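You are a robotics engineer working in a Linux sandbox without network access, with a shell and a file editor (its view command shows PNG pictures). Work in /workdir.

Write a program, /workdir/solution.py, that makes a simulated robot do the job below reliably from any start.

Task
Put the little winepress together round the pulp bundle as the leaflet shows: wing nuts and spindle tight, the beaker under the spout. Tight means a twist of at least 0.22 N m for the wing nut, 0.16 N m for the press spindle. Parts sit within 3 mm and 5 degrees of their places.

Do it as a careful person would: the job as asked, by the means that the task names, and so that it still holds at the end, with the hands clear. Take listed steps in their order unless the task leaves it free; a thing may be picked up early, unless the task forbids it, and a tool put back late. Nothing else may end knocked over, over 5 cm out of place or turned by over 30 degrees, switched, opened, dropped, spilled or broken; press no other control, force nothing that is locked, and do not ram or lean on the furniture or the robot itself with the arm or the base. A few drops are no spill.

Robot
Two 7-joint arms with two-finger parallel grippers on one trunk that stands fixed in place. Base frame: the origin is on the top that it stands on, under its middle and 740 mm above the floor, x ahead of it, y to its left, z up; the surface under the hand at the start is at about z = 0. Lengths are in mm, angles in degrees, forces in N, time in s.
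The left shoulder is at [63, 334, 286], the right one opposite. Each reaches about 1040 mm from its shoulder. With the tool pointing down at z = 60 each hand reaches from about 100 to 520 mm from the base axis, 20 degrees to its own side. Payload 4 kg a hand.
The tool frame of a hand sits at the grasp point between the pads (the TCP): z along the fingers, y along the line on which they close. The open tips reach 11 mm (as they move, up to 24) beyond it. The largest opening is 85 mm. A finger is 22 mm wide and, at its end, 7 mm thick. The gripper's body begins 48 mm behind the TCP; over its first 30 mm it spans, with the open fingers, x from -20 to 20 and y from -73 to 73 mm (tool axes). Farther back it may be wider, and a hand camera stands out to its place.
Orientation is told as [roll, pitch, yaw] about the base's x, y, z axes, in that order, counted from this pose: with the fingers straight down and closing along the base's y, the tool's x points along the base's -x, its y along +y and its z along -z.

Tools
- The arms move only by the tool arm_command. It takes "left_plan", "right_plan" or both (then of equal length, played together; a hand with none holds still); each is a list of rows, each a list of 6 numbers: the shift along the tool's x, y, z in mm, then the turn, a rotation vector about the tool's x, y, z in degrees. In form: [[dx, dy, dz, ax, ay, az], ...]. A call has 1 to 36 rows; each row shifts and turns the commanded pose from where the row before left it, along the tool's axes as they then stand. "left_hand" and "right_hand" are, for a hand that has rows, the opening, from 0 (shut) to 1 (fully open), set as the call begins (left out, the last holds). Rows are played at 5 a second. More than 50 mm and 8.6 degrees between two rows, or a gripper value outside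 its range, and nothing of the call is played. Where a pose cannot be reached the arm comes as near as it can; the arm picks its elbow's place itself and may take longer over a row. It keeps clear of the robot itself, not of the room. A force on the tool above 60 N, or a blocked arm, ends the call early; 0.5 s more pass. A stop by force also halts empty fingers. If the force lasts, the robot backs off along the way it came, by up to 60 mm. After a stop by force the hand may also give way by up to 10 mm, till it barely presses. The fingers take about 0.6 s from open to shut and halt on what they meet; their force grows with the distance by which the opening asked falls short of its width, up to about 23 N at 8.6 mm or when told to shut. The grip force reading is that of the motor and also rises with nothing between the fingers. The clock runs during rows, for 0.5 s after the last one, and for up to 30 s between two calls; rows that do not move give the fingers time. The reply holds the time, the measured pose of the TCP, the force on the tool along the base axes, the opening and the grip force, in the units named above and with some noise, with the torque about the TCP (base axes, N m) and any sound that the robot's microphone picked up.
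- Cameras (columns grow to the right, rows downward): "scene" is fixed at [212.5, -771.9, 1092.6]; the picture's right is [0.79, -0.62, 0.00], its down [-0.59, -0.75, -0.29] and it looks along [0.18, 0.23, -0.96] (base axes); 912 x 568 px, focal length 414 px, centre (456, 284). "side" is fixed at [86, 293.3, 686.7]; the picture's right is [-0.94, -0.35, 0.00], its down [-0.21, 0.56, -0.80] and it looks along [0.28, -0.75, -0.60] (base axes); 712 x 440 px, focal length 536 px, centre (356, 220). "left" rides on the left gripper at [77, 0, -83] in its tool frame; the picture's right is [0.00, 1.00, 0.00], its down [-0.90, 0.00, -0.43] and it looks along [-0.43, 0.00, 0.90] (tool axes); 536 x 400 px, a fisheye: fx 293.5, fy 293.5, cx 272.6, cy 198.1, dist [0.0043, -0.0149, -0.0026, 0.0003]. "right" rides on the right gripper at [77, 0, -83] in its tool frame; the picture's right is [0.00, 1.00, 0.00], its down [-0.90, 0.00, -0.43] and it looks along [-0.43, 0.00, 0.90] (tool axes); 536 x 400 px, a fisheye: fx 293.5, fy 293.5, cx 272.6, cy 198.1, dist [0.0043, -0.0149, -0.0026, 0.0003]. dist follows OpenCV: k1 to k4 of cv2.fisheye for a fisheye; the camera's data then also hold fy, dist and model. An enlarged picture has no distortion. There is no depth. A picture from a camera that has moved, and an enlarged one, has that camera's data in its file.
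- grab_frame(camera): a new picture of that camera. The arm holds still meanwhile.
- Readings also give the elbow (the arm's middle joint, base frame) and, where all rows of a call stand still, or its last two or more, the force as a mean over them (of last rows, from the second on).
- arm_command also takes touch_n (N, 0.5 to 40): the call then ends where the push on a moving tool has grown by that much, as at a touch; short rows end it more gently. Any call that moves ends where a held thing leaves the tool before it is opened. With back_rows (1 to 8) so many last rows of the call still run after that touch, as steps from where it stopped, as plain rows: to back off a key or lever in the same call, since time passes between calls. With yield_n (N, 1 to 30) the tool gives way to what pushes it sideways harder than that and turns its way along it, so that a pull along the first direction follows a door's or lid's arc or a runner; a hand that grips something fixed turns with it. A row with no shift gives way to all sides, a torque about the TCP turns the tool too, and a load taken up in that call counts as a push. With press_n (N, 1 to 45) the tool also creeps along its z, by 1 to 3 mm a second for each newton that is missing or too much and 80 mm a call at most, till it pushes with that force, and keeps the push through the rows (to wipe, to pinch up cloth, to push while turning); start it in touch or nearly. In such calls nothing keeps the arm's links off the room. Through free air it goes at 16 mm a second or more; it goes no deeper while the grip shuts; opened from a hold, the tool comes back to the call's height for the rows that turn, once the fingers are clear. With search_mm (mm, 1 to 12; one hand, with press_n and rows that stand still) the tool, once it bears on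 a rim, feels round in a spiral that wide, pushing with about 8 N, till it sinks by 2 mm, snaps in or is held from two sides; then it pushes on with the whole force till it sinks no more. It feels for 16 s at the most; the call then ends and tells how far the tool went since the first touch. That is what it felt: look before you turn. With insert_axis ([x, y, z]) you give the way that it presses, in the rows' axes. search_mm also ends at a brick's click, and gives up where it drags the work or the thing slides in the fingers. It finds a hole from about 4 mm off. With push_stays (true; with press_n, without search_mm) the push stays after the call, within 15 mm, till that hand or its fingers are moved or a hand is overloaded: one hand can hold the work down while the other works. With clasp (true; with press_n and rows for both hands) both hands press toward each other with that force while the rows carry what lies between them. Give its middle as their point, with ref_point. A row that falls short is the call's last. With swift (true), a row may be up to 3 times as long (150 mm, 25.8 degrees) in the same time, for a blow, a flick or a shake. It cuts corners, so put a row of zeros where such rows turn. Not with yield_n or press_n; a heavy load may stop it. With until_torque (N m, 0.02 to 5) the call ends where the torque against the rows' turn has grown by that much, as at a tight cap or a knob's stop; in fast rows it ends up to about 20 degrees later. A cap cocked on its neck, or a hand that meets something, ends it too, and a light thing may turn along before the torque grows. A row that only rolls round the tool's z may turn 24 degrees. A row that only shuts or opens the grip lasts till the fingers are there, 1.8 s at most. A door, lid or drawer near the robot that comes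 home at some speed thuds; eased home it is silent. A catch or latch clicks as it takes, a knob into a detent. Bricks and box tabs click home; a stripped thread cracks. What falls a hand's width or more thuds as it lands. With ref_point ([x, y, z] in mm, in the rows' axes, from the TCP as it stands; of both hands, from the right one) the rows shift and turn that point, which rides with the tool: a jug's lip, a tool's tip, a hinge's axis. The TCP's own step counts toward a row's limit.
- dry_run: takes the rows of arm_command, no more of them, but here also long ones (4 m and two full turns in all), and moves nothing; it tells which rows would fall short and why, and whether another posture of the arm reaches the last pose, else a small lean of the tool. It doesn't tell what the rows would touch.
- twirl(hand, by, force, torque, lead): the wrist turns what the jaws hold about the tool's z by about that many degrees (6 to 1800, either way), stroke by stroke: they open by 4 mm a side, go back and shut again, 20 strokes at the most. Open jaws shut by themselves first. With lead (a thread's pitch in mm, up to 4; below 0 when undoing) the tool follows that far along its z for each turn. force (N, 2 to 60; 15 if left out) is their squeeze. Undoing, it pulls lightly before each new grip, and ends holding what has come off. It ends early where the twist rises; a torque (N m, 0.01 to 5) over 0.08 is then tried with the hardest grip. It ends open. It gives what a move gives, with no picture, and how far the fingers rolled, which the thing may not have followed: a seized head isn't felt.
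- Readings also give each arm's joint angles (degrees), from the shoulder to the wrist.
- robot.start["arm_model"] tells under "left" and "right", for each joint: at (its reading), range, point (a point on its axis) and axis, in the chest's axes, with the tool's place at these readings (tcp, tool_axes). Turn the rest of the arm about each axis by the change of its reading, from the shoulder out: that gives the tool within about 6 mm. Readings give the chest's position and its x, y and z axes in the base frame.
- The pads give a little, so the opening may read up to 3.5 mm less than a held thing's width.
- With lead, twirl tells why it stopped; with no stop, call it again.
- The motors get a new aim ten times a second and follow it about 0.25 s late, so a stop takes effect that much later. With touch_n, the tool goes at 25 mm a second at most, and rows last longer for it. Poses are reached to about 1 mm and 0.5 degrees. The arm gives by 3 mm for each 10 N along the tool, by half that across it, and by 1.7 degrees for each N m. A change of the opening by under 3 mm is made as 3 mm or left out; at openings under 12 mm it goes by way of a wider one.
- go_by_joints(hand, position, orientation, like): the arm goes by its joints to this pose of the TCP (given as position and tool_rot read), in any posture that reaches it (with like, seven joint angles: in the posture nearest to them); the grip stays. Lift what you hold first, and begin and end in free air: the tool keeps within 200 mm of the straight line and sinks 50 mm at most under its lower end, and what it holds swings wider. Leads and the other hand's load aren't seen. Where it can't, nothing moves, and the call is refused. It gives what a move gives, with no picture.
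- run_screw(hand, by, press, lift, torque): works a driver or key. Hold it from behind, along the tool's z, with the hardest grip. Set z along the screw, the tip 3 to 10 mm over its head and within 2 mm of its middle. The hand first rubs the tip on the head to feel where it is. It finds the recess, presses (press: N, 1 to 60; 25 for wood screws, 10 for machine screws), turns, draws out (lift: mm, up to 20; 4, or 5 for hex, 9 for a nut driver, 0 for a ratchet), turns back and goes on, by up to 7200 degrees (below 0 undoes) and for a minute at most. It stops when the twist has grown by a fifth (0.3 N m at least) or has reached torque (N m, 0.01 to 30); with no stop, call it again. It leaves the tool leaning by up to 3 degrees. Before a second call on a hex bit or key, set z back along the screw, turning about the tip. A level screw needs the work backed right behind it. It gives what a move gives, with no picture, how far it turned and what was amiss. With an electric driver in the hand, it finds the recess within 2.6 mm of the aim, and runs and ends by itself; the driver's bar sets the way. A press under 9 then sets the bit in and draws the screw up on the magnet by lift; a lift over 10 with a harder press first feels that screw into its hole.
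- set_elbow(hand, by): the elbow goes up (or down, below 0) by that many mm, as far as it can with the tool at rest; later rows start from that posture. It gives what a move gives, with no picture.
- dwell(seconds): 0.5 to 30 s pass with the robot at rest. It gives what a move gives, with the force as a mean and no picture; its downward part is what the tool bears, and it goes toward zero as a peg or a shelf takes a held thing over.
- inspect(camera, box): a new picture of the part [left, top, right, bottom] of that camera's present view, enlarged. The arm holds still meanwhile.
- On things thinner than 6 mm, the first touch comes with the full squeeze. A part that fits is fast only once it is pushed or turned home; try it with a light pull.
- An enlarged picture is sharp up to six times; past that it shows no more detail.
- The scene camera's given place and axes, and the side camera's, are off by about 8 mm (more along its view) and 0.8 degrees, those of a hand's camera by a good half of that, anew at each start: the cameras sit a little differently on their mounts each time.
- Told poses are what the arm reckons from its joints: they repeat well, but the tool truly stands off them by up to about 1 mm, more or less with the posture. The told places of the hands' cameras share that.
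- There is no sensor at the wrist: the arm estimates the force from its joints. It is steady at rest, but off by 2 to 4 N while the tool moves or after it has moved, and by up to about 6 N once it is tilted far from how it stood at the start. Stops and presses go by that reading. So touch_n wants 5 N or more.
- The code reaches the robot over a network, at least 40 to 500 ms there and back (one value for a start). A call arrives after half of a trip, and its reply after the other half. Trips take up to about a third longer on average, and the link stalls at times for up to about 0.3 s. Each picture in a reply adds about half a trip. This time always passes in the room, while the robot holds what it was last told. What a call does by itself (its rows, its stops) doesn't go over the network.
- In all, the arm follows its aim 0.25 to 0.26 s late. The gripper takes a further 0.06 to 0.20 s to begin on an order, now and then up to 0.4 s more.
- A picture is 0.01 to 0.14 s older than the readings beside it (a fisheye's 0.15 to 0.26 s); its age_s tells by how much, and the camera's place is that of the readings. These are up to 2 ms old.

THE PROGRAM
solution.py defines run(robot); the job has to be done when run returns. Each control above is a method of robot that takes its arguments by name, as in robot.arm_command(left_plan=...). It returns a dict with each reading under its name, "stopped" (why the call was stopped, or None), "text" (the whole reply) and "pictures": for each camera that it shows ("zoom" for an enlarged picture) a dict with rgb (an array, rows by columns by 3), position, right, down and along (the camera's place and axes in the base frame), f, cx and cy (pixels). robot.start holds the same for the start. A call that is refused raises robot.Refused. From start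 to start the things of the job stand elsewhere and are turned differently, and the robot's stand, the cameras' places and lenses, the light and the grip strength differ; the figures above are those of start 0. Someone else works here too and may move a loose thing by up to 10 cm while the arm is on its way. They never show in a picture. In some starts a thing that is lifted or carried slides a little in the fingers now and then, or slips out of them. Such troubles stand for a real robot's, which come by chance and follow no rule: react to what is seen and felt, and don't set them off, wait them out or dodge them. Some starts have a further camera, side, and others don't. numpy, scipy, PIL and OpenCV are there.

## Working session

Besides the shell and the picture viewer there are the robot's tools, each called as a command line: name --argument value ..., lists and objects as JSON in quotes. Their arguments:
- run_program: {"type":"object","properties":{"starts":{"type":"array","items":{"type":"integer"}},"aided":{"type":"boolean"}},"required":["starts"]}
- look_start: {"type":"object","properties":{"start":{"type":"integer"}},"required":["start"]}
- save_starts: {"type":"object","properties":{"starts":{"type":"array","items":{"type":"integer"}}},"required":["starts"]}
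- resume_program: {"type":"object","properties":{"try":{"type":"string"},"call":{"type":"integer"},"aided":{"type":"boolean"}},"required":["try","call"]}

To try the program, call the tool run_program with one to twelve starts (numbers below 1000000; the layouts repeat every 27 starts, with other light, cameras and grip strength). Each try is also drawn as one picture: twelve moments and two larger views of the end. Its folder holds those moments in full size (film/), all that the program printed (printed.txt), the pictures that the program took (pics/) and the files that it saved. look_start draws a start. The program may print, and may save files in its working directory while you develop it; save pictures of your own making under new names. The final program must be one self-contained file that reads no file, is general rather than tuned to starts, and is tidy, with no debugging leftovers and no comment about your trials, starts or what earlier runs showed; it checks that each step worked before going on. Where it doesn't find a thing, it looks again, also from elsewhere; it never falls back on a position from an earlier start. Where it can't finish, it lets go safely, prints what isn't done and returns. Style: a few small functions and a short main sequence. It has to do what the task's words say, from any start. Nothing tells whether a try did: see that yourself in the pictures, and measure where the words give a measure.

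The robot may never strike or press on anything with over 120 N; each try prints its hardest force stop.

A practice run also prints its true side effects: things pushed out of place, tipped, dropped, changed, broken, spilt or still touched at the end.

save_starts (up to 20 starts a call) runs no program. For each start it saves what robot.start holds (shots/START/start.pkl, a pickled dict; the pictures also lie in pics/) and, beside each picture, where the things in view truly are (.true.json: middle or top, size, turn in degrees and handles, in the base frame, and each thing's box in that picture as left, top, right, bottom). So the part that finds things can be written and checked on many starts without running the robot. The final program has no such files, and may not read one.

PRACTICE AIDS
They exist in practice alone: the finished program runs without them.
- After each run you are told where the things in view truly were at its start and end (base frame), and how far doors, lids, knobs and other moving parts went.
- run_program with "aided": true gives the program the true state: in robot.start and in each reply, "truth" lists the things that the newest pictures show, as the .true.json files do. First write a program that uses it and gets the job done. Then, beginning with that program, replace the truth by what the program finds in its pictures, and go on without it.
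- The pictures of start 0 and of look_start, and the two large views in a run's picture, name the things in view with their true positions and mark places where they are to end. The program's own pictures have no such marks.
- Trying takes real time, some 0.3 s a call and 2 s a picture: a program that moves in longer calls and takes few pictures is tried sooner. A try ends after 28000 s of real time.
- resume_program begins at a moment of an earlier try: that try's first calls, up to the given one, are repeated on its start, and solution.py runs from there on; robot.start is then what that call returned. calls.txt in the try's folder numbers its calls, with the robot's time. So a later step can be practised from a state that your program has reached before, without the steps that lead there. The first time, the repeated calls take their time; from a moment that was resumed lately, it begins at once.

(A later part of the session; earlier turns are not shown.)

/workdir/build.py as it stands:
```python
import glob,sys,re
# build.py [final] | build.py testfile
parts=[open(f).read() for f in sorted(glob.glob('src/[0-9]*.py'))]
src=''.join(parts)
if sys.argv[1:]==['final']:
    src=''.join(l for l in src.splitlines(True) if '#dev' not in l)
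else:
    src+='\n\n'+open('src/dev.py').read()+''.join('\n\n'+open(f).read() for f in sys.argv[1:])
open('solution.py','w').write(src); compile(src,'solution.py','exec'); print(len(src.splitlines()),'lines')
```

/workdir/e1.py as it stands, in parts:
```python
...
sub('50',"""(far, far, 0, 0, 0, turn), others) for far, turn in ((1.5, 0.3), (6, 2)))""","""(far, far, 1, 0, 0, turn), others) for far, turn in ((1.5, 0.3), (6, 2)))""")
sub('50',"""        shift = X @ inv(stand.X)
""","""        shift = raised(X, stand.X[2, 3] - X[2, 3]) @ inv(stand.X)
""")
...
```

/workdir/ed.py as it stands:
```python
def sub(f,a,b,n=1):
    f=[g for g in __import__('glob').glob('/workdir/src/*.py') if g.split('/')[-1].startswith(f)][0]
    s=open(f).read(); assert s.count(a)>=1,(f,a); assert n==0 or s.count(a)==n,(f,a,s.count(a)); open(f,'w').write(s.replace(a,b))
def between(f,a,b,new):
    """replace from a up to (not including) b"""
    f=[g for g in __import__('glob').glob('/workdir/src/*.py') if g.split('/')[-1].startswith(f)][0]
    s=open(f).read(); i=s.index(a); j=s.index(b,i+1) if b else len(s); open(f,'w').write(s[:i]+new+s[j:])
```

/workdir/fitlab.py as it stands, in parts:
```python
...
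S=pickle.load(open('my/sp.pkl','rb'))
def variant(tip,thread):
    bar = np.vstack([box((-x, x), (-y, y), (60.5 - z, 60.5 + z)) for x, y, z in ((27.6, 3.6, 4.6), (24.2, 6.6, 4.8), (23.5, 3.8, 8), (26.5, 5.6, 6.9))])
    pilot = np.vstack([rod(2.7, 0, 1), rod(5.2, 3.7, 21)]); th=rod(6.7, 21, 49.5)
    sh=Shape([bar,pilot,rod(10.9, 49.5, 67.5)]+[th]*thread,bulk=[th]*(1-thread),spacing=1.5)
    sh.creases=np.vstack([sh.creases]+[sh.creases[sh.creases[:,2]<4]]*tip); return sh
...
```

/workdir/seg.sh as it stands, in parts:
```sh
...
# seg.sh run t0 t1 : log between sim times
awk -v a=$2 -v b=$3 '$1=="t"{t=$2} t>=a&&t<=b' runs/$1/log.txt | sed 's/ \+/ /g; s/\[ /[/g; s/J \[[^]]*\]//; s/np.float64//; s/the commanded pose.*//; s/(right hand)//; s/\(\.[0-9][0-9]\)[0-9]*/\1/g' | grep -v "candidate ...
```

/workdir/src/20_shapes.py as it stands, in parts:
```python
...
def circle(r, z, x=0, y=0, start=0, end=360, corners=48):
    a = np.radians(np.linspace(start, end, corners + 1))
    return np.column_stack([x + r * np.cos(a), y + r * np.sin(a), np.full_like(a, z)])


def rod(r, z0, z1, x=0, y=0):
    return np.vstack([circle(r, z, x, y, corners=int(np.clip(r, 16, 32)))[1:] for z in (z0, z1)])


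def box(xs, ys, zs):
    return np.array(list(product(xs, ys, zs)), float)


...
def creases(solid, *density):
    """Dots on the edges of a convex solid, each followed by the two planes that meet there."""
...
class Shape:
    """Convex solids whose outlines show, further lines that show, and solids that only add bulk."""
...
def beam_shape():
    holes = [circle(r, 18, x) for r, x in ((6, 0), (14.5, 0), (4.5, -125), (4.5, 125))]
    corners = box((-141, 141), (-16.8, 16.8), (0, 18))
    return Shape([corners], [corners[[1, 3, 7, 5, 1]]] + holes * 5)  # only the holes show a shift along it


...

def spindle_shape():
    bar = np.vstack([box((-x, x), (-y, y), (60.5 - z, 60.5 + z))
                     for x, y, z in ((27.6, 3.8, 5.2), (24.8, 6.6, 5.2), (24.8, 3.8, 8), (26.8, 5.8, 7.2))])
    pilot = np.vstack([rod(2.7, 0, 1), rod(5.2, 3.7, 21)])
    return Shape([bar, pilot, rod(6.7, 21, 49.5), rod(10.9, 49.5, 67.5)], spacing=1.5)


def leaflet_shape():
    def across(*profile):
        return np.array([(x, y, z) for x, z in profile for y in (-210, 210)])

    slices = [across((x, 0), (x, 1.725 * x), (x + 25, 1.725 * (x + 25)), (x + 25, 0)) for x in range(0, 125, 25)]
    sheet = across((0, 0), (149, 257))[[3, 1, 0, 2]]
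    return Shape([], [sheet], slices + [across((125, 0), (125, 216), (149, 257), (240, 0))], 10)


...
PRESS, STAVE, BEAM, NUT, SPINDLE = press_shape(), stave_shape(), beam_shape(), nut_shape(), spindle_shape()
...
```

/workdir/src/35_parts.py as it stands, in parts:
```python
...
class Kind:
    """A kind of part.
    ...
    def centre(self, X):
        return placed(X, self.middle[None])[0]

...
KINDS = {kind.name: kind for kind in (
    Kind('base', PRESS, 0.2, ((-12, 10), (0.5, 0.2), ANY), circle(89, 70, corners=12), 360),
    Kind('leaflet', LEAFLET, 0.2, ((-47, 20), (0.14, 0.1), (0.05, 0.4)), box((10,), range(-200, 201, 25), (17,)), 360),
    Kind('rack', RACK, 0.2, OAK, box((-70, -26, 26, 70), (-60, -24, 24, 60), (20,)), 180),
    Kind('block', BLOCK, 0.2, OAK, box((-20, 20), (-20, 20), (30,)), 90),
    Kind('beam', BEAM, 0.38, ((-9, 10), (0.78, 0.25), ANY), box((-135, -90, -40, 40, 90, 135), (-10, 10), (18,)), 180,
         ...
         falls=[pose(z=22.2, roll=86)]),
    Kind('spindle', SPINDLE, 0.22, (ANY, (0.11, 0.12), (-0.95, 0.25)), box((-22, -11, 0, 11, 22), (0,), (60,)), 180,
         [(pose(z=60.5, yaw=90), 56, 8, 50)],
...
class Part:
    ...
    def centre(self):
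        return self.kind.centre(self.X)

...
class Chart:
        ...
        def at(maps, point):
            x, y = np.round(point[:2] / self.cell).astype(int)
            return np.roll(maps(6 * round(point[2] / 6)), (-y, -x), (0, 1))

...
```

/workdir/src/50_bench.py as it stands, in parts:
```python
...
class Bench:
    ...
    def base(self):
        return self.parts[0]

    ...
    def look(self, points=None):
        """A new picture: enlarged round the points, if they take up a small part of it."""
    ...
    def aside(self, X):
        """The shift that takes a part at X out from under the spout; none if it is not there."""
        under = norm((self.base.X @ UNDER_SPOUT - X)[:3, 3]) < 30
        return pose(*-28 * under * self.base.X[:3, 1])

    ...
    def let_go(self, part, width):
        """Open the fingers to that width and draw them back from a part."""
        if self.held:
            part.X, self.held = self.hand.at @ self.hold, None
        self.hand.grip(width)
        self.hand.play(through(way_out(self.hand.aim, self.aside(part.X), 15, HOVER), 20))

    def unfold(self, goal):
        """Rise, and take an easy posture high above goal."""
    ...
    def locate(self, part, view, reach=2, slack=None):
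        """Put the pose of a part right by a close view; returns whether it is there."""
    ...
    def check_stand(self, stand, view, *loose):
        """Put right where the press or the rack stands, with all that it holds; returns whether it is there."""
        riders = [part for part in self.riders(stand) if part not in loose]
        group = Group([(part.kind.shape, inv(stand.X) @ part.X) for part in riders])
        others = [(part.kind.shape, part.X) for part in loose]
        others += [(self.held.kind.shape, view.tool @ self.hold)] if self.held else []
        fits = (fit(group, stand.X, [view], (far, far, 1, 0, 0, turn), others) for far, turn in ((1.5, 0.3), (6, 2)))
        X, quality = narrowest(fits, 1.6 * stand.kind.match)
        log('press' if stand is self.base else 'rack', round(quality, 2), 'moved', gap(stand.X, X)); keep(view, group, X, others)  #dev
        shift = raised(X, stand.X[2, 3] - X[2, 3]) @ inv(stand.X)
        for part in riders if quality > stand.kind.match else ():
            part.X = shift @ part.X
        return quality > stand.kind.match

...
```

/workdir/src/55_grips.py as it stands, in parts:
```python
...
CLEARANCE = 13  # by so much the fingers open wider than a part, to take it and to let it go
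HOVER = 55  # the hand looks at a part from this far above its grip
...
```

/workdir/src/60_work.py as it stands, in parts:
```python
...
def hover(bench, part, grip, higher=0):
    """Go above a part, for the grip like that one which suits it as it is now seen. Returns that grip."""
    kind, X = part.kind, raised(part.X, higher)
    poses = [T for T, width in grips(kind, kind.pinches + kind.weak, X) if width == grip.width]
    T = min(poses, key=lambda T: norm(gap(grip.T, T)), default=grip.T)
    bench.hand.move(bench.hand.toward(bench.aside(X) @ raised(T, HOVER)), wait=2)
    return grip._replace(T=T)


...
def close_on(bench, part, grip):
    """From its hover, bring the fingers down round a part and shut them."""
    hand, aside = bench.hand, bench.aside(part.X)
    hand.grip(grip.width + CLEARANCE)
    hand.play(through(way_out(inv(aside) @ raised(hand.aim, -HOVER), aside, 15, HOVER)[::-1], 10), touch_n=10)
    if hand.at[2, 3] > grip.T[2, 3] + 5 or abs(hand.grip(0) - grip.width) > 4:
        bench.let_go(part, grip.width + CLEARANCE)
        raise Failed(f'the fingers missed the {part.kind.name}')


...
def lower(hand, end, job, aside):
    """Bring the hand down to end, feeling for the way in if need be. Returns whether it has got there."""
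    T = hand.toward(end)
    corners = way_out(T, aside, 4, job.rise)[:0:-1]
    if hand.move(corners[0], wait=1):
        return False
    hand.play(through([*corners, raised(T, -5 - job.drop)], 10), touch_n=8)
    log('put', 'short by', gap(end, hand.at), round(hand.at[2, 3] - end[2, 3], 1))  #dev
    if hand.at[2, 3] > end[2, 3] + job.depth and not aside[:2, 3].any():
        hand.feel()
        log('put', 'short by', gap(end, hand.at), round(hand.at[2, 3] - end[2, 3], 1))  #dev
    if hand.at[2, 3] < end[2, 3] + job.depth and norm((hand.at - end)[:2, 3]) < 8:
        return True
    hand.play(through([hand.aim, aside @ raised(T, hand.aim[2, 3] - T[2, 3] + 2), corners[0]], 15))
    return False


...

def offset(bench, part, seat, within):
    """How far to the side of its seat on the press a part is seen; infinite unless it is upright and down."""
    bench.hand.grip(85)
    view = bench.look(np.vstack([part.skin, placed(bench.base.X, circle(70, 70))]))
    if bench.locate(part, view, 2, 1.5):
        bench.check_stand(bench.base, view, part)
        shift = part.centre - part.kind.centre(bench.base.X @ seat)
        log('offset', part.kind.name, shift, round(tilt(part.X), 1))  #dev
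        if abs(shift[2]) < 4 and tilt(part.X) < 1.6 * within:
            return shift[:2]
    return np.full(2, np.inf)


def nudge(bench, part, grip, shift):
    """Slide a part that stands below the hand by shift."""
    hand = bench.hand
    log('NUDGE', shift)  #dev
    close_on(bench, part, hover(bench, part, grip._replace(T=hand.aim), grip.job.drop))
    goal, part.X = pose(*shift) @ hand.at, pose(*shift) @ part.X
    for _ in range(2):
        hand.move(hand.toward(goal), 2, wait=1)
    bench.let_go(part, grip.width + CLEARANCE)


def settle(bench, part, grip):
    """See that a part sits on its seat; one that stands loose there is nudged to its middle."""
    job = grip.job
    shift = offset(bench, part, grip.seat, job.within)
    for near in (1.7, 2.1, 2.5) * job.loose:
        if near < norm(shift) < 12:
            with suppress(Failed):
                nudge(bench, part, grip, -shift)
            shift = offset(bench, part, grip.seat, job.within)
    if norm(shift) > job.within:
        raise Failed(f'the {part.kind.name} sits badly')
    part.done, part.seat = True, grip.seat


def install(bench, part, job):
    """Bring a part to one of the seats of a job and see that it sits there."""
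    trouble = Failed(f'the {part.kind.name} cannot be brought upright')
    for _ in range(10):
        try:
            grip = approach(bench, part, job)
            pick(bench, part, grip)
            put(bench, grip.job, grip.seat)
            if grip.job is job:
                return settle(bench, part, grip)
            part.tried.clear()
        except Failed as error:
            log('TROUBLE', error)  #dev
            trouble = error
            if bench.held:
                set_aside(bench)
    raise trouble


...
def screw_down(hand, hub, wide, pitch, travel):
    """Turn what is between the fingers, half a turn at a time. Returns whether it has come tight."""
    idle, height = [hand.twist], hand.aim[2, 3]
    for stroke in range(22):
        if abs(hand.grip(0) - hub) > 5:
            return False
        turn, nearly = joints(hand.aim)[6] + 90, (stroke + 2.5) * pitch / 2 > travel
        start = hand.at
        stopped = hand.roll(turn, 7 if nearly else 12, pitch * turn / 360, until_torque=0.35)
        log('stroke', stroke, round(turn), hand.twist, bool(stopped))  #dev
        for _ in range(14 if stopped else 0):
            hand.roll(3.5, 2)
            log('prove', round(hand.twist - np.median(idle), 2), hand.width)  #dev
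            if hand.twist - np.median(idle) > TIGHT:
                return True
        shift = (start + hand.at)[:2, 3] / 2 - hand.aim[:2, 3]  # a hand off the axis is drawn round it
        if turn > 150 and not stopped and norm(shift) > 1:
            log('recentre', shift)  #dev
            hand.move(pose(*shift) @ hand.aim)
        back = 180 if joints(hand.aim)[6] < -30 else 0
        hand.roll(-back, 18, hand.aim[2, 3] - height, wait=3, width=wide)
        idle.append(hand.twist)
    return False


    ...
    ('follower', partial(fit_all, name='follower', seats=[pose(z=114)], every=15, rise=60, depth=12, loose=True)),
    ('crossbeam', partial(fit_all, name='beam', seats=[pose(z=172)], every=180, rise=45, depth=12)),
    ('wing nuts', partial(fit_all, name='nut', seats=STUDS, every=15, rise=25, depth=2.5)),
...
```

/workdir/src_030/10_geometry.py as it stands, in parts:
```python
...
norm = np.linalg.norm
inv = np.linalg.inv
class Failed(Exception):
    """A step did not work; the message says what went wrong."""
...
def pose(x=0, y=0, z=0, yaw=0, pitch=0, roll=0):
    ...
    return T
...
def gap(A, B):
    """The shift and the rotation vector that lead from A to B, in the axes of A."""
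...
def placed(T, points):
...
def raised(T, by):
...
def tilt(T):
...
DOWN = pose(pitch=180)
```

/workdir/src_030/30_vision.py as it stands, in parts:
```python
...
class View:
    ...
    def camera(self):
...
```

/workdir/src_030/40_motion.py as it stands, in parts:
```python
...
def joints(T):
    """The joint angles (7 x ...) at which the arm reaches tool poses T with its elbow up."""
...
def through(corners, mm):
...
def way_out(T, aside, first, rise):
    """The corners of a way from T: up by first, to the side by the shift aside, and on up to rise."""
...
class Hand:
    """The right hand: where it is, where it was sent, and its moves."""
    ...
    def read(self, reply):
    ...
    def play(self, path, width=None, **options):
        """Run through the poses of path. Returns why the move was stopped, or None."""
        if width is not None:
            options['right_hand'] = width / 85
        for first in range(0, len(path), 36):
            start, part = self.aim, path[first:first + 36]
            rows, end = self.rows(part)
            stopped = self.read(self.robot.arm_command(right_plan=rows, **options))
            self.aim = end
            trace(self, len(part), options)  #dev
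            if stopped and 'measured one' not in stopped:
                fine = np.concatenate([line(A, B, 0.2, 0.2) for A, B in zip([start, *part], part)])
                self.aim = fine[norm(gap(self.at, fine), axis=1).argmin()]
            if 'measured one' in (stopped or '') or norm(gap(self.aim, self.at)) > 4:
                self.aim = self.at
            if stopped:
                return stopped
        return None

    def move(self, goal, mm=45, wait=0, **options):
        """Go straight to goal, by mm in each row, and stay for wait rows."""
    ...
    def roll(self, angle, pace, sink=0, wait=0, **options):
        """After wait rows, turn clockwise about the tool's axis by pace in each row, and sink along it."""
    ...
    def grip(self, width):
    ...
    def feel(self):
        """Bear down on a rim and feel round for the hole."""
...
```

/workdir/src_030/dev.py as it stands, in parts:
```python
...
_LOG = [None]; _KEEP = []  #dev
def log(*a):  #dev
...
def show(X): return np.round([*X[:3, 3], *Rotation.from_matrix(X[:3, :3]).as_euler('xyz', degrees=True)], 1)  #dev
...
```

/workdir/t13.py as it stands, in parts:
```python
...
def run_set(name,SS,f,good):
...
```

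```bash
cd /workdir; cat > t14.py <<'E'
exec(open('t13.py').read().split("\nif __name__")[0])
KINDS['spindle'].shape=variant(int(sys.argv[1]),1)
idx=[i for i,s in enumerate(S) if (s['mode']=='hold' or tilt(s['X'])>45) and not 104<=i<=115]; SS=[S[i] for i in idx]
res={}
for name,f,sh,good in (('old',old_fit,None,std),('old/all',old_fit,None,lambda k,s:1),('new',new_fit,(1,.45,.2,.1),std),('new6',new_fit,(1,.6,.35,.2,.1,.05),std),('new6/.38',new_fit,(1,.6,.35,.2,.1,.05),lambda k,s:.38),('new6/all',new_fit,(1,.6,.35,.2,.1,.05),lambda k,s:1)):
    SHARES=sh; res[name],t=run_set('spindle',SS,f,good)
Q=np.array([[r[1] for r in R] for R in res.values()]); ref=[list(res.values())[Q[:,j].argmax()][j][0] for j in range(len(SS))]
for name,R in res.items():
    d=np.array([norm((r[0]-X)[:3,3]) for r,X in zip(R,ref)]); q=np.array([r[1] for r in R])
    print(sys.argv[1],name,q.mean().round(3),q.min().round(2),'d>2:',[(idx[j],round(d[j],1),round(q[j],2),round(Q[:,j].max(),2)) for j in np.flatnonzero(d>2)])
E
export OMP_NUM_THREADS=1 OPENBLAS_NUM_THREADS=1; time (python3 t14.py 2 & python3 t14.py 4; wait) | sed 's/np.float64//g; s/[()]//g'
```

```text
2 old 0.352 0.24 d>2: [7, 4.4, 0.3, 0.39, 88, 18.1, 0.37, 0.52]
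2 old/all 0.352 0.24 d>2: [7, 4.4, 0.3, 0.39, 88, 18.1, 0.37, 0.52]
2 new 0.355 0.24 d>2: [7, 4.4, 0.3, 0.39, 88, 18.2, 0.37, 0.52]
2 new6 0.357 0.28 d>2: [52, 4.1, 0.37, 0.38, 88, 18.2, 0.37, 0.52]
2 new6/.38 0.359 0.28 d>2: [52, 4.1, 0.37, 0.38]
2 new6/all 0.359 0.28 d>2: [52, 4.1, 0.37, 0.38]
4 old 0.359 0.28 d>2: [7, 2.5, 0.33, 0.4, 88, 18.2, 0.37, 0.51]
4 old/all 0.359 0.28 d>2: [7, 2.5, 0.33, 0.4, 88, 18.2, 0.37, 0.51]
4 new 0.361 0.29 d>2: [7, 2.5, 0.33, 0.4, 22, 2.0, 0.29, 0.32, 88, 18.2, 0.37, 0.51]
4 new6 0.364 0.29 d>2: [52, 2.2, 0.36, 0.38, 88, 18.2, 0.37, 0.51, 100, 2.5, 0.3, 0.43]
4 new6/.38 0.369 0.29 d>2: [52, 2.2, 0.36, 0.38]
4 new6/all 0.369 0.29 d>2: [52, 2.2, 0.36, 0.38]
real	3m3.127s
user	5m48.508s
sys	0m5.832s
```

```bash
cd /workdir; cat > e2.py <<'E'
from ed import *
between('20','def spindle_shape','def leaflet_shape','''def spindle_shape():
    bar = np.vstack([box((-x, x), (-y, y), (60.5 - z, 60.5 + z))
                     for x, y, z in ((27.6, 3.6, 4.6), (24.2, 6.6, 4.8), (23.5, 3.8, 8), (26.5, 5.6, 6.9))])
    pilot = np.vstack([rod(2.7, 0, 1), rod(5.2, 3.7, 21)])
    shape = Shape([bar, pilot, rod(6.7, 21, 49.5), rod(10.9, 49.5, 67.5)], spacing=1.5)
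    tip = shape.creases[shape.creases[:, 2] < 4]
    shape.creases = np.vstack([shape.creases] + [tip] * 4)  # only the tip shows a swing about the handle
    return shape


''')
sub('20',"((6, 0), (14.5, 0),","((7.6, 0), (14.5, 0),")
sub('35',"Kind('spindle', SPINDLE, 0.22,","Kind('spindle', SPINDLE, 0.23,")
sub('50',"        shift = raised(X, stand.X[2, 3] - X[2, 3]) @ inv(stand.X)\n","        shift = X @ inv(stand.X)\n")
sub('40',"norm(gap(self.aim, self.at)) > 4:","norm(gap(self.aim, self.at)) > 9:")
between('60',"    log('put', 'short by'","def put",'''    touch, height = raised(hand.aim, 2), np.inf
    log('put', 'short by', gap(end, hand.at), round(hand.at[2, 3] - end[2, 3], 1))  #dev
    while end[2, 3] + job.depth < hand.at[2, 3] < height - 3 and not aside[:2, 3].any():
        height = hand.at[2, 3]
        hand.feel()  # the crossbeam may find one stud at a time
        log('put', 'short by', gap(end, hand.at), round(hand.at[2, 3] - end[2, 3], 1))  #dev
    if hand.at[2, 3] < end[2, 3] + job.depth and norm((hand.at - end)[:2, 3]) < 8:
        return True
    hand.play(through([hand.aim, touch, aside @ raised(T, touch[2, 3] - T[2, 3]), corners[0]], 10))
    return False


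''')
sub('60',"every=180, rise=45, depth=12)","every=180, rise=45, depth=6)")
sub('60',"T = min(poses, key=lambda T: norm(gap(grip.T, T)), default=grip.T)","T = min(poses, key=lambda T: norm(gap(grip.T, T) * (0.2, 0.2, 0.2, 1, 1, 1)), default=grip.T)")
between('60','def offset','def install','''def offset(bench, part, seat, within):
    """How far to the side of its seat on the press a part is seen; infinite unless it is upright and down."""
    view = bench.look(np.vstack([part.skin, placed(bench.base.X, circle(70, 70))]))
    if bench.locate(part, view, 2, 1.5):
        bench.check_stand(bench.base, view, part)
        shift, ray = part.centre - part.kind.centre(bench.base.X @ seat), part.centre - view.camera[:3, 3]
        log('offset', part.kind.name, shift - ray * shift[2] / min(ray[2], -0.6 * norm(ray)), shift[2].round(1), round(tilt(part.X), 1))  #dev
        if abs(shift[2]) < 4 and tilt(part.X) < 1.6 * within:
            return shift[:2] - ray[:2] * shift[2] / min(ray[2], -0.6 * norm(ray))  # its distance shows least well
    return np.full(2, np.inf)


def nudge(bench, part, grip):
    """Take hold of a part that stands on the press below the hand, and slide it onto its seat."""
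    hand = bench.hand
    log('NUDGE')  #dev
    close_on(bench, part, hover(bench, part, grip._replace(T=hand.aim), grip.job.drop / 2))
    for _ in range(3):
        shift = offset(bench, part, grip.seat, grip.job.within)
        if 1 < norm(shift) < 12:
            before = hand.at
            hand.move(pose(*-shift) @ hand.aim, 2, wait=1)
            part.X = hand.at @ inv(before) @ part.X
        else:
            break
    bench.let_go(part, grip.width + CLEARANCE, 85)


def settle(bench, part, grip):
    """See that a part sits on its seat; one that stands loose there is nudged to its middle."""
    job = grip.job
    shift = offset(bench, part, grip.seat, job.within)
    for near in (1.7, 2.1, 2.5) * job.loose:
        if near < norm(shift) < 12:
            with suppress(Failed):
                nudge(bench, part, grip)
            shift = offset(bench, part, grip.seat, job.within)
    if norm(shift) > job.within:
        raise Failed(f'the {part.kind.name} sits badly')
    part.done, part.seat = True, grip.seat


''')
sub('60',"bench.let_go(part, grip.width + CLEARANCE, 85)","bench.let_go(part, grip.width + CLEARANCE)")
sub('50',"""        self.hand.play(through(way_out(self.hand.aim, self.aside(part.X), 15, HOVER), 20))
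""","""        self.hand.play(through(way_out(self.hand.aim, self.aside(part.X), 15, HOVER), 20))
        self.hand.grip(85)
""")
between('60',"        if abs(hand.grip(0) - hub) > 5:","        log('stroke'",'''        free = hand.at
        if abs(hand.grip(0) - hub) > 5:
            return False
        start, turn, nearly = hand.at, joints(hand.aim)[6] + 90, (stroke + 2.5) * pitch / 2 > travel
        stopped = hand.roll(turn, 7 if nearly else 12, pitch * turn / 360, until_torque=0.35)
''')
between('60',"        shift = (start + hand.at)","        back = 180",'''        shift = ((start + hand.at) / 2 - free)[:2, 3]  # a hand that is off the axis is drawn round it
        if turn > 150 and not stopped and 0.8 < norm(shift) < 6:
            log('recentre', shift)  #dev
            hand.move(pose(*shift) @ hand.aim)
''')
E
python3 e2.py; grep -n "620\.\|613\." runs/031_start61/calls.txt; cat > x_feel.py <<'E'
def run(robot):
    _LOG[0] = None
    hand = Hand(robot); z = hand.at[2, 3]
    for i in range(3):
        hand.feel(); print(i, show(hand.at @ DOWN), hand.reply['right_force'], hand.reply['text'].split('\n')[-2:])
        if hand.at[2, 3] < z - 10: break
    hand.grip(50); hand.move(raised(hand.aim, 60))
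E
python3 build.py x_feel.py
```

```text
391:391 613.7 s arm_command
392:392 620.5 s arm_command
1472 lines
```

```bash
cd /workdir && cat x_feel.py && wc -l src/*.py && cat src/60_work.py
```

```text
def run(robot):
    _LOG[0] = None
    hand = Hand(robot); z = hand.at[2, 3]
    for i in range(3):
        hand.feel(); print(i, show(hand.at @ DOWN), hand.reply['right_force'], hand.reply['text'].split('\n')[-2:])
        if hand.at[2, 3] < z - 10: break
    hand.grip(50); hand.move(raised(hand.aim, 60))
   71 src/10_geometry.py
  178 src/20_shapes.py
  190 src/30_vision.py
  161 src/35_parts.py
  207 src/40_motion.py
  234 src/50_bench.py
  117 src/55_grips.py
  287 src/60_work.py
   16 src/dev.py
 1461 total


# ---------------------------------------------------------------- picking and placing

def hover(bench, part, grip, higher=0):
    """Go above a part, for the grip like that one which suits it as it is now seen. Returns that grip."""
    kind, X = part.kind, raised(part.X, higher)
    poses = [T for T, width in grips(kind, kind.pinches + kind.weak, X) if width == grip.width]
    T = min(poses, key=lambda T: norm(gap(grip.T, T) * (0.2, 0.2, 0.2, 1, 1, 1)), default=grip.T)
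    bench.hand.move(bench.hand.toward(bench.aside(X) @ raised(T, HOVER)), wait=2)
    return grip._replace(T=T)


def approach(bench, part, job):
    """Hover over a part until two looks agree on its place. Returns the grip for it."""
    grip, looks = None, 0
    for _ in range(8):
        if not looks:
            grip = plan(bench, part, job)
            if grip is None:
                bench.search(part)
                raise Failed(f'the {part.kind.name} lies where it cannot be gripped')
            part.tried.append(grip.T)
            bench.travel(bench.aside(part.X) @ raised(grip.T, HOVER), 85)
        before, seen = part.centre, bench.sight(part, 2 if looks else 4)
        shift = norm(part.centre[:2] - before[:2])
        looks = looks + 1 if seen and shift < 10 else 0
        if looks:
            grip = hover(bench, part, grip)
        if looks > 1 and shift < 2.5:
            return grip
    raise Failed(f'the {part.kind.name} does not show clearly')


def close_on(bench, part, grip):
    """From its hover, bring the fingers down round a part and shut them."""
    hand, aside = bench.hand, bench.aside(part.X)
    hand.grip(grip.width + CLEARANCE)
    hand.play(through(way_out(inv(aside) @ raised(hand.aim, -HOVER), aside, 15, HOVER)[::-1], 10), touch_n=10)
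    if hand.at[2, 3] > grip.T[2, 3] + 5 or abs(hand.grip(0) - grip.width) > 4:
        bench.let_go(part, grip.width + CLEARANCE)
        raise Failed(f'the fingers missed the {part.kind.name}')


def pick(bench, part, grip):
    """From its hover, take hold of a part, lift it, and see that it has come along as it should."""
    hand, aside = bench.hand, bench.aside(part.X)
    close_on(bench, part, grip)
    bench.held, bench.hold, bench.pinched = part, inv(hand.at) @ part.X, hand.width
    if part.X[2, 3] < 20:
        part.homes.append(part.X)
    slowly = through(way_out(hand.aim, aside, 4, 20), 5)
    hand.play([*slowly, *line(slowly[-1], raised(slowly[-1], max(30, np.ptp(part.skin[:, 2]) - 8)), 20)])
    bench.check_grip()
    if not bench.check_hold(bench.look(placed(hand.at @ bench.hold, part.kind.shape.skin))):
        raise Failed(f'the {part.kind.name} is not held as it should be')


def lower(hand, end, job, aside):
    """Bring the hand down to end, feeling for the way in if need be. Returns whether it has got there."""
    T = hand.toward(end)
    corners = way_out(T, aside, 4, job.rise)[:0:-1]
    if hand.move(corners[0], wait=1):
        return False
    hand.play(through([*corners, raised(T, -5 - job.drop)], 10), touch_n=8)
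    touch, height = raised(hand.aim, 2), np.inf
    log('put', 'short by', gap(end, hand.at), round(hand.at[2, 3] - end[2, 3], 1))  #dev
    while end[2, 3] + job.depth < hand.at[2, 3] < height - 3 and not aside[:2, 3].any():
        height = hand.at[2, 3]
        hand.feel()  # the crossbeam may find one stud at a time
        log('put', 'short by', gap(end, hand.at), round(hand.at[2, 3] - end[2, 3], 1))  #dev
    if hand.at[2, 3] < end[2, 3] + job.depth and norm((hand.at - end)[:2, 3]) < 8:
        return True
    hand.play(through([hand.aim, touch, aside @ raised(T, touch[2, 3] - T[2, 3]), corners[0]], 10))
    return False


def put(bench, job, seat):
    """Lower the held part onto a seat of a job and let go."""
    def goal():
        return job.frame(bench) @ seat

    hand, part, skin, aside = bench.hand, bench.held, bench.held.kind.shape.skin, bench.aside(goal())
    bench.travel(aside @ raised(goal(), job.drop + job.rise) @ inv(bench.hold))
    for _ in range(2):
        bench.check_grip()
        view = bench.look(np.vstack([placed(hand.at @ bench.hold, skin), placed(goal(), skin)]))
        if not (bench.check_hold(view) or job.on_table):
            raise Failed(f'the {part.kind.name} has slid in the fingers')
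        if not (job.on_table or bench.check_stand(bench.base, view) or bench.check_stand(bench.base, bench.look())):
            bench.search(bench.base)
            raise Failed('the press does not show where it stood')
        if lower(hand, raised(goal(), job.drop) @ inv(bench.hold), job, aside):
            bench.let_go(part, bench.pinched + CLEARANCE)
            part.X = goal()
            return
    raise Failed(f'the {part.kind.name} does not go into its place')


def set_aside(bench):
    """Put the held part down, back where it came from if that can be done."""
    hand, part = bench.hand, bench.held
    room = Room(bench.things(part))
    for stop in (Job(part.homes[-1:], 35, 10, on_table=True), *stops(bench, part, room)):
        with suppress(Failed):
            if bench.held:
                bench.check_grip()
                cost, seat = easiest_seat(bench, stop, bench.hold, bench.pinched, room)
                if cost < np.inf:
                    put(bench, stop, seat)
    if bench.held:
        hand.move(raised(hand.aim, 20 - hand.aim[2, 3]), 20, touch_n=6)
        bench.let_go(part, bench.pinched + CLEARANCE)


def offset(bench, part, seat, within):
    """How far to the side of its seat on the press a part is seen; infinite unless it is upright and down."""
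    view = bench.look(np.vstack([part.skin, placed(bench.base.X, circle(70, 70))]))
    if bench.locate(part, view, 2, 1.5):
        bench.check_stand(bench.base, view, part)
        shift, ray = part.centre - part.kind.centre(bench.base.X @ seat), part.centre - view.camera[:3, 3]
        log('offset', part.kind.name, shift - ray * shift[2] / min(ray[2], -0.6 * norm(ray)), shift[2].round(1), round(tilt(part.X), 1))  #dev
        if abs(shift[2]) < 4 and tilt(part.X) < 1.6 * within:
            return shift[:2] - ray[:2] * shift[2] / min(ray[2], -0.6 * norm(ray))  # its distance shows least well
    return np.full(2, np.inf)


def nudge(bench, part, grip):
    """Take hold of a part that stands on the press below the hand, and slide it onto its seat."""
    hand = bench.hand
    log('NUDGE')  #dev
    close_on(bench, part, hover(bench, part, grip._replace(T=hand.aim), grip.job.drop / 2))
    for _ in range(3):
        shift = offset(bench, part, grip.seat, grip.job.within)
        if 1 < norm(shift) < 12:
            before = hand.at
            hand.move(pose(*-shift) @ hand.aim, 2, wait=1)
            part.X = hand.at @ inv(before) @ part.X
        else:
            break
    bench.let_go(part, grip.width + CLEARANCE)


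def settle(bench, part, grip):
    """See that a part sits on its seat; one that stands loose there is nudged to its middle."""
    job = grip.job
    shift = offset(bench, part, grip.seat, job.within)
    for near in (1.7, 2.1, 2.5) * job.loose:
        if near < norm(shift) < 12:
            with suppress(Failed):
                nudge(bench, part, grip)
            shift = offset(bench, part, grip.seat, job.within)
    if norm(shift) > job.within:
        raise Failed(f'the {part.kind.name} sits badly')
    part.done, part.seat = True, grip.seat


def install(bench, part, job):
    """Bring a part to one of the seats of a job and see that it sits there."""
    trouble = Failed(f'the {part.kind.name} cannot be brought upright')
    for _ in range(10):
        try:
            grip = approach(bench, part, job)
            pick(bench, part, grip)
            put(bench, grip.job, grip.seat)
            if grip.job is job:
                return settle(bench, part, grip)
            part.tried.clear()
        except Failed as error:
            log('TROUBLE', error)  #dev
            trouble = error
            if bench.held:
                set_aside(bench)
    raise trouble


def fit_all(bench, name, seats, every, **way):
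    """Put each part of a kind on a seat of its own, turned by any multiple of every."""
    for part in sorted(bench.all(name), key=lambda part: norm(part.X[:2, 3] - SHOULDER[:2])):
        taken = [inv(bench.base.X) @ other.X for other in bench.all(name) if other.done]
        free = [seat for seat in seats if all(norm((seat - X)[:2, 3]) > 15 for X in taken)]
        install(bench, part, Job(np.concatenate([spun(seat, every) for seat in free]), **way))
        state(bench, name + str(len(taken)))  #dev


# ---------------------------------------------------------------- tightening

TIGHT = 0.4  # N m; more than is asked, since the twist is read only roughly


def straddle(bench, part, tips, hub, wide):
    """Bring the open fingers down beside the hub of a nut or the spindle, their tips at that height."""
    def over_hub():
        return spun(pose(*part.X[:2, 3], tips + finger_reach(hub), bearing(part.X[:3, 0])), 180) @ DOWN

    hand = bench.hand
    bench.travel(raised(min(over_hub(), key=lambda T: abs(joints(T)[6] - 15)), HOVER), 85)
    if not bench.locate(part, bench.look(part.skin)):
        raise Failed(f'the {part.kind.name} does not show on the press')
    T = min(over_hub(), key=lambda T: norm(gap(hand.aim, T)))
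    hand.move(hand.toward(raised(T, HOVER)), wait=2, width=wide)
    if hand.move(raised(hand.aim, -HOVER), 10, touch_n=10) and hand.at[2, 3] > T[2, 3] + 3:
        bench.let_go(part, wide)
        raise Failed(f'the fingers do not get round the {part.kind.name}')


def screw_down(hand, hub, wide, pitch, travel):
    """Turn what is between the fingers, half a turn at a time. Returns whether it has come tight."""
    idle, height = [hand.twist], hand.aim[2, 3]
    for stroke in range(22):
        free = hand.at
        if abs(hand.grip(0) - hub) > 5:
            return False
        start, turn, nearly = hand.at, joints(hand.aim)[6] + 90, (stroke + 2.5) * pitch / 2 > travel
        stopped = hand.roll(turn, 7 if nearly else 12, pitch * turn / 360, until_torque=0.35)
        log('stroke', stroke, round(turn), hand.twist, bool(stopped))  #dev
        for _ in range(14 if stopped else 0):
            hand.roll(3.5, 2)
            log('prove', round(hand.twist - np.median(idle), 2), hand.width)  #dev
            if hand.twist - np.median(idle) > TIGHT:
                return True
        shift = ((start + hand.at) / 2 - free)[:2, 3]  # a hand that is off the axis is drawn round it
        if turn > 150 and not stopped and 0.8 < norm(shift) < 6:
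            log('recentre', shift)  #dev
            hand.move(pose(*shift) @ hand.aim)
        back = 180 if joints(hand.aim)[6] < -30 else 0
        hand.roll(-back, 18, hand.aim[2, 3] - height, wait=3, width=wide)
        idle.append(hand.twist)
    return False


def tighten(bench, name, tips, hub, pitch, travel):
    """Screw each part of a kind down by travel, until it is tight, and see that it has gone down."""
    for part in bench.all(name):
        wide, seat = 2 * part.kind.shape.skin[:, 0].max() + 14, inv(bench.base.X) @ part.X
        seat = pose(*seat[:2, 3], part.seat[2, 3] - travel)
        for _ in range(3):
            straddle(bench, part, tips, hub, wide)
            tight = screw_down(bench.hand, hub, wide, pitch, travel)
            part.X = pose(*(bench.base.X @ seat)[:3, 3], bearing(bench.hand.at[:3, 0]) + 25 * tight)
            bench.let_go(part, wide)
            if norm(offset(bench, part, seat, 4)) < 4 and tight:
                break
        else:
            raise Failed(f'the {name} does not come tight')
        state(bench, 'tight' + name + str(bench.all(name).index(part)))  #dev


# ---------------------------------------------------------------- the job

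def withdraw(bench):
    """Put down what the hand still holds, and take the hand clear."""
    if bench.held:
        set_aside(bench)
    with suppress(Failed):
        bench.travel(min(lookouts(False), key=lambda T: norm(gap(bench.hand.aim, T))), 85)


STEPS = (
    ('finding the parts', Bench.survey),
    ('bundle', partial(fit_all, name='bundle', seats=[pose(z=78.5)], every=15, rise=50, depth=10, loose=True)),
    ('staves', partial(fit_all, name='stave', seats=SLOTS, every=180, rise=105, depth=12)),
    ('hoop', partial(fit_all, name='hoop', seats=[pose(z=136)], every=15, rise=38, depth=4, drop=6.5, loose=True)),
    ('follower', partial(fit_all, name='follower', seats=[pose(z=114)], every=15, rise=60, depth=12, loose=True)),
    ('crossbeam', partial(fit_all, name='beam', seats=[pose(z=172)], every=180, rise=45, depth=6)),
    ('wing nuts', partial(fit_all, name='nut', seats=STUDS, every=15, rise=25, depth=2.5)),
    ('tightening the wing nuts', partial(tighten, name='nut', tips=193, hub=18.5, pitch=1.25, travel=7.5)),
    ('spindle', partial(fit_all, name='spindle', seats=[pose(z=169)], every=15, rise=45, depth=10, within=5)),
    ('tightening the spindle', partial(tighten, name='spindle', tips=203, hub=21, pitch=1.75, travel=10.5)),
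    ('beaker', partial(fit_all, name='beaker', seats=[UNDER_SPOUT], every=15, rise=70, depth=6, loose=True)),
)


def run(robot):
    _LOG[0] = None; _KEEP.clear()  #dev
    bench = Bench(robot)
    for number, (_, action) in enumerate(STEPS):
        try:
            action(bench)
            if number == 0: state(bench, 'survey')  #dev
        except (Failed, robot.Refused) as error:
            log('GAVE UP', error)  #dev
            print(f'Stopped: {error}. Not done:', ', '.join(name for name, _ in STEPS[number:]))
            break
    else:
        print('The winepress is together.')
    withdraw(bench)
```

resume_program --try "031_start61" --call 392

```text
start 61: the program ran to its end; ended at 631 s after 3 calls; force stops 0; side effects: none; picture: runs/032_start61/film.png
truly, at the start (base frame, mm): winepress base middle [349.0, -487.0, 101.0], turned -87.0 degrees; oak stave middle [192.0, -154.0, 52.0], turned -100.0 degrees; oak stave middle [183.0, -206.0, 52.0], turned -100.0 degrees; oak stave middle [174.0, -257.0, 52.0], turned -100.0 degrees; oak stave middle [239.0, -163.0, 52.0], turned -100.0 degrees; oak stave middle [230.0, -214.0, 52.0], turned -100.0 degrees; oak stave middle [221.0, -265.0, 52.0], turned -100.0 degrees; oak stave middle [286.0, -171.0, 52.0], turned -100.0 degrees; oak stave middle [277.0, -222.0, 52.0], turned -100.0 degrees; oak stave middle [268.0, -274.0, 52.0], turned -100.0 degrees; tied pulp bundle middle [97.0, -772.0, 28.0], turned 72.0 degrees; steel hoop middle [457.0, -152.0, 10.0], turned 0.0 degrees; wooden follower middle [150.0, -921.0, 22.0], turned 24.0 degrees; crossbeam middle [506.0, -822.0, 9.0], turned -92.0 degrees; juice beaker middle [145.0, -632.0, 19.0], turned 35.0 degrees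; wing nut middle [355.0, -693.0, 10.0], turned 30.0 degrees
truly, at the end (base frame, mm): winepress base middle [349.0, -487.0, 101.0], turned -87.0 degrees; oak stave middle [343.0, -435.0, 105.0], turned -147.0 degrees; oak stave middle [390.0, -543.0, 105.0], turned -167.0 degrees; oak stave middle [383.0, -425.0, 105.0], turned 173.0 degrees; oak stave middle [319.0, -468.0, 105.0], turned 73.0 degrees; oak stave middle [349.0, -538.0, 105.0], turned 153.0 degrees; oak stave middle [418.0, -445.0, 105.0], turned 133.0 degrees; oak stave middle [423.0, -520.0, 105.0], turned 53.0 degrees; oak stave middle [435.0, -481.0, 105.0], turned 94.0 degrees; oak stave middle [322.0, -509.0, 105.0], turned 113.0 degrees; tied pulp bundle middle [376.0, -486.0, 106.0], turned 16.0 degrees; steel hoop middle [378.0, -485.0, 146.0], turned 162.0 degrees; wooden follower middle [375.0, -488.0, 136.0], turned 45.0 degrees; crossbeam middle [376.0, -485.0, 181.0], turned 93.0 degrees; juice beaker middle [145.0, -632.0, 19.0], turned 35.0 degrees; wing nut middle [355.0, -693.0, 10.0], turned 30.0 degrees
0 [ 376.  -481.9  198.1    0.4   -0.9   93. ] [0.3, -0.5, -2.5] ['chest axes: [[1.0, 0.0, 0.0], [0.0, 1.0, 0.0], [0.0, 0.0, 1.0]]', 'stopped in row 1 (right hand): it sank and bears again, or is held from two sides; the commanded pose is now the measured one']
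```

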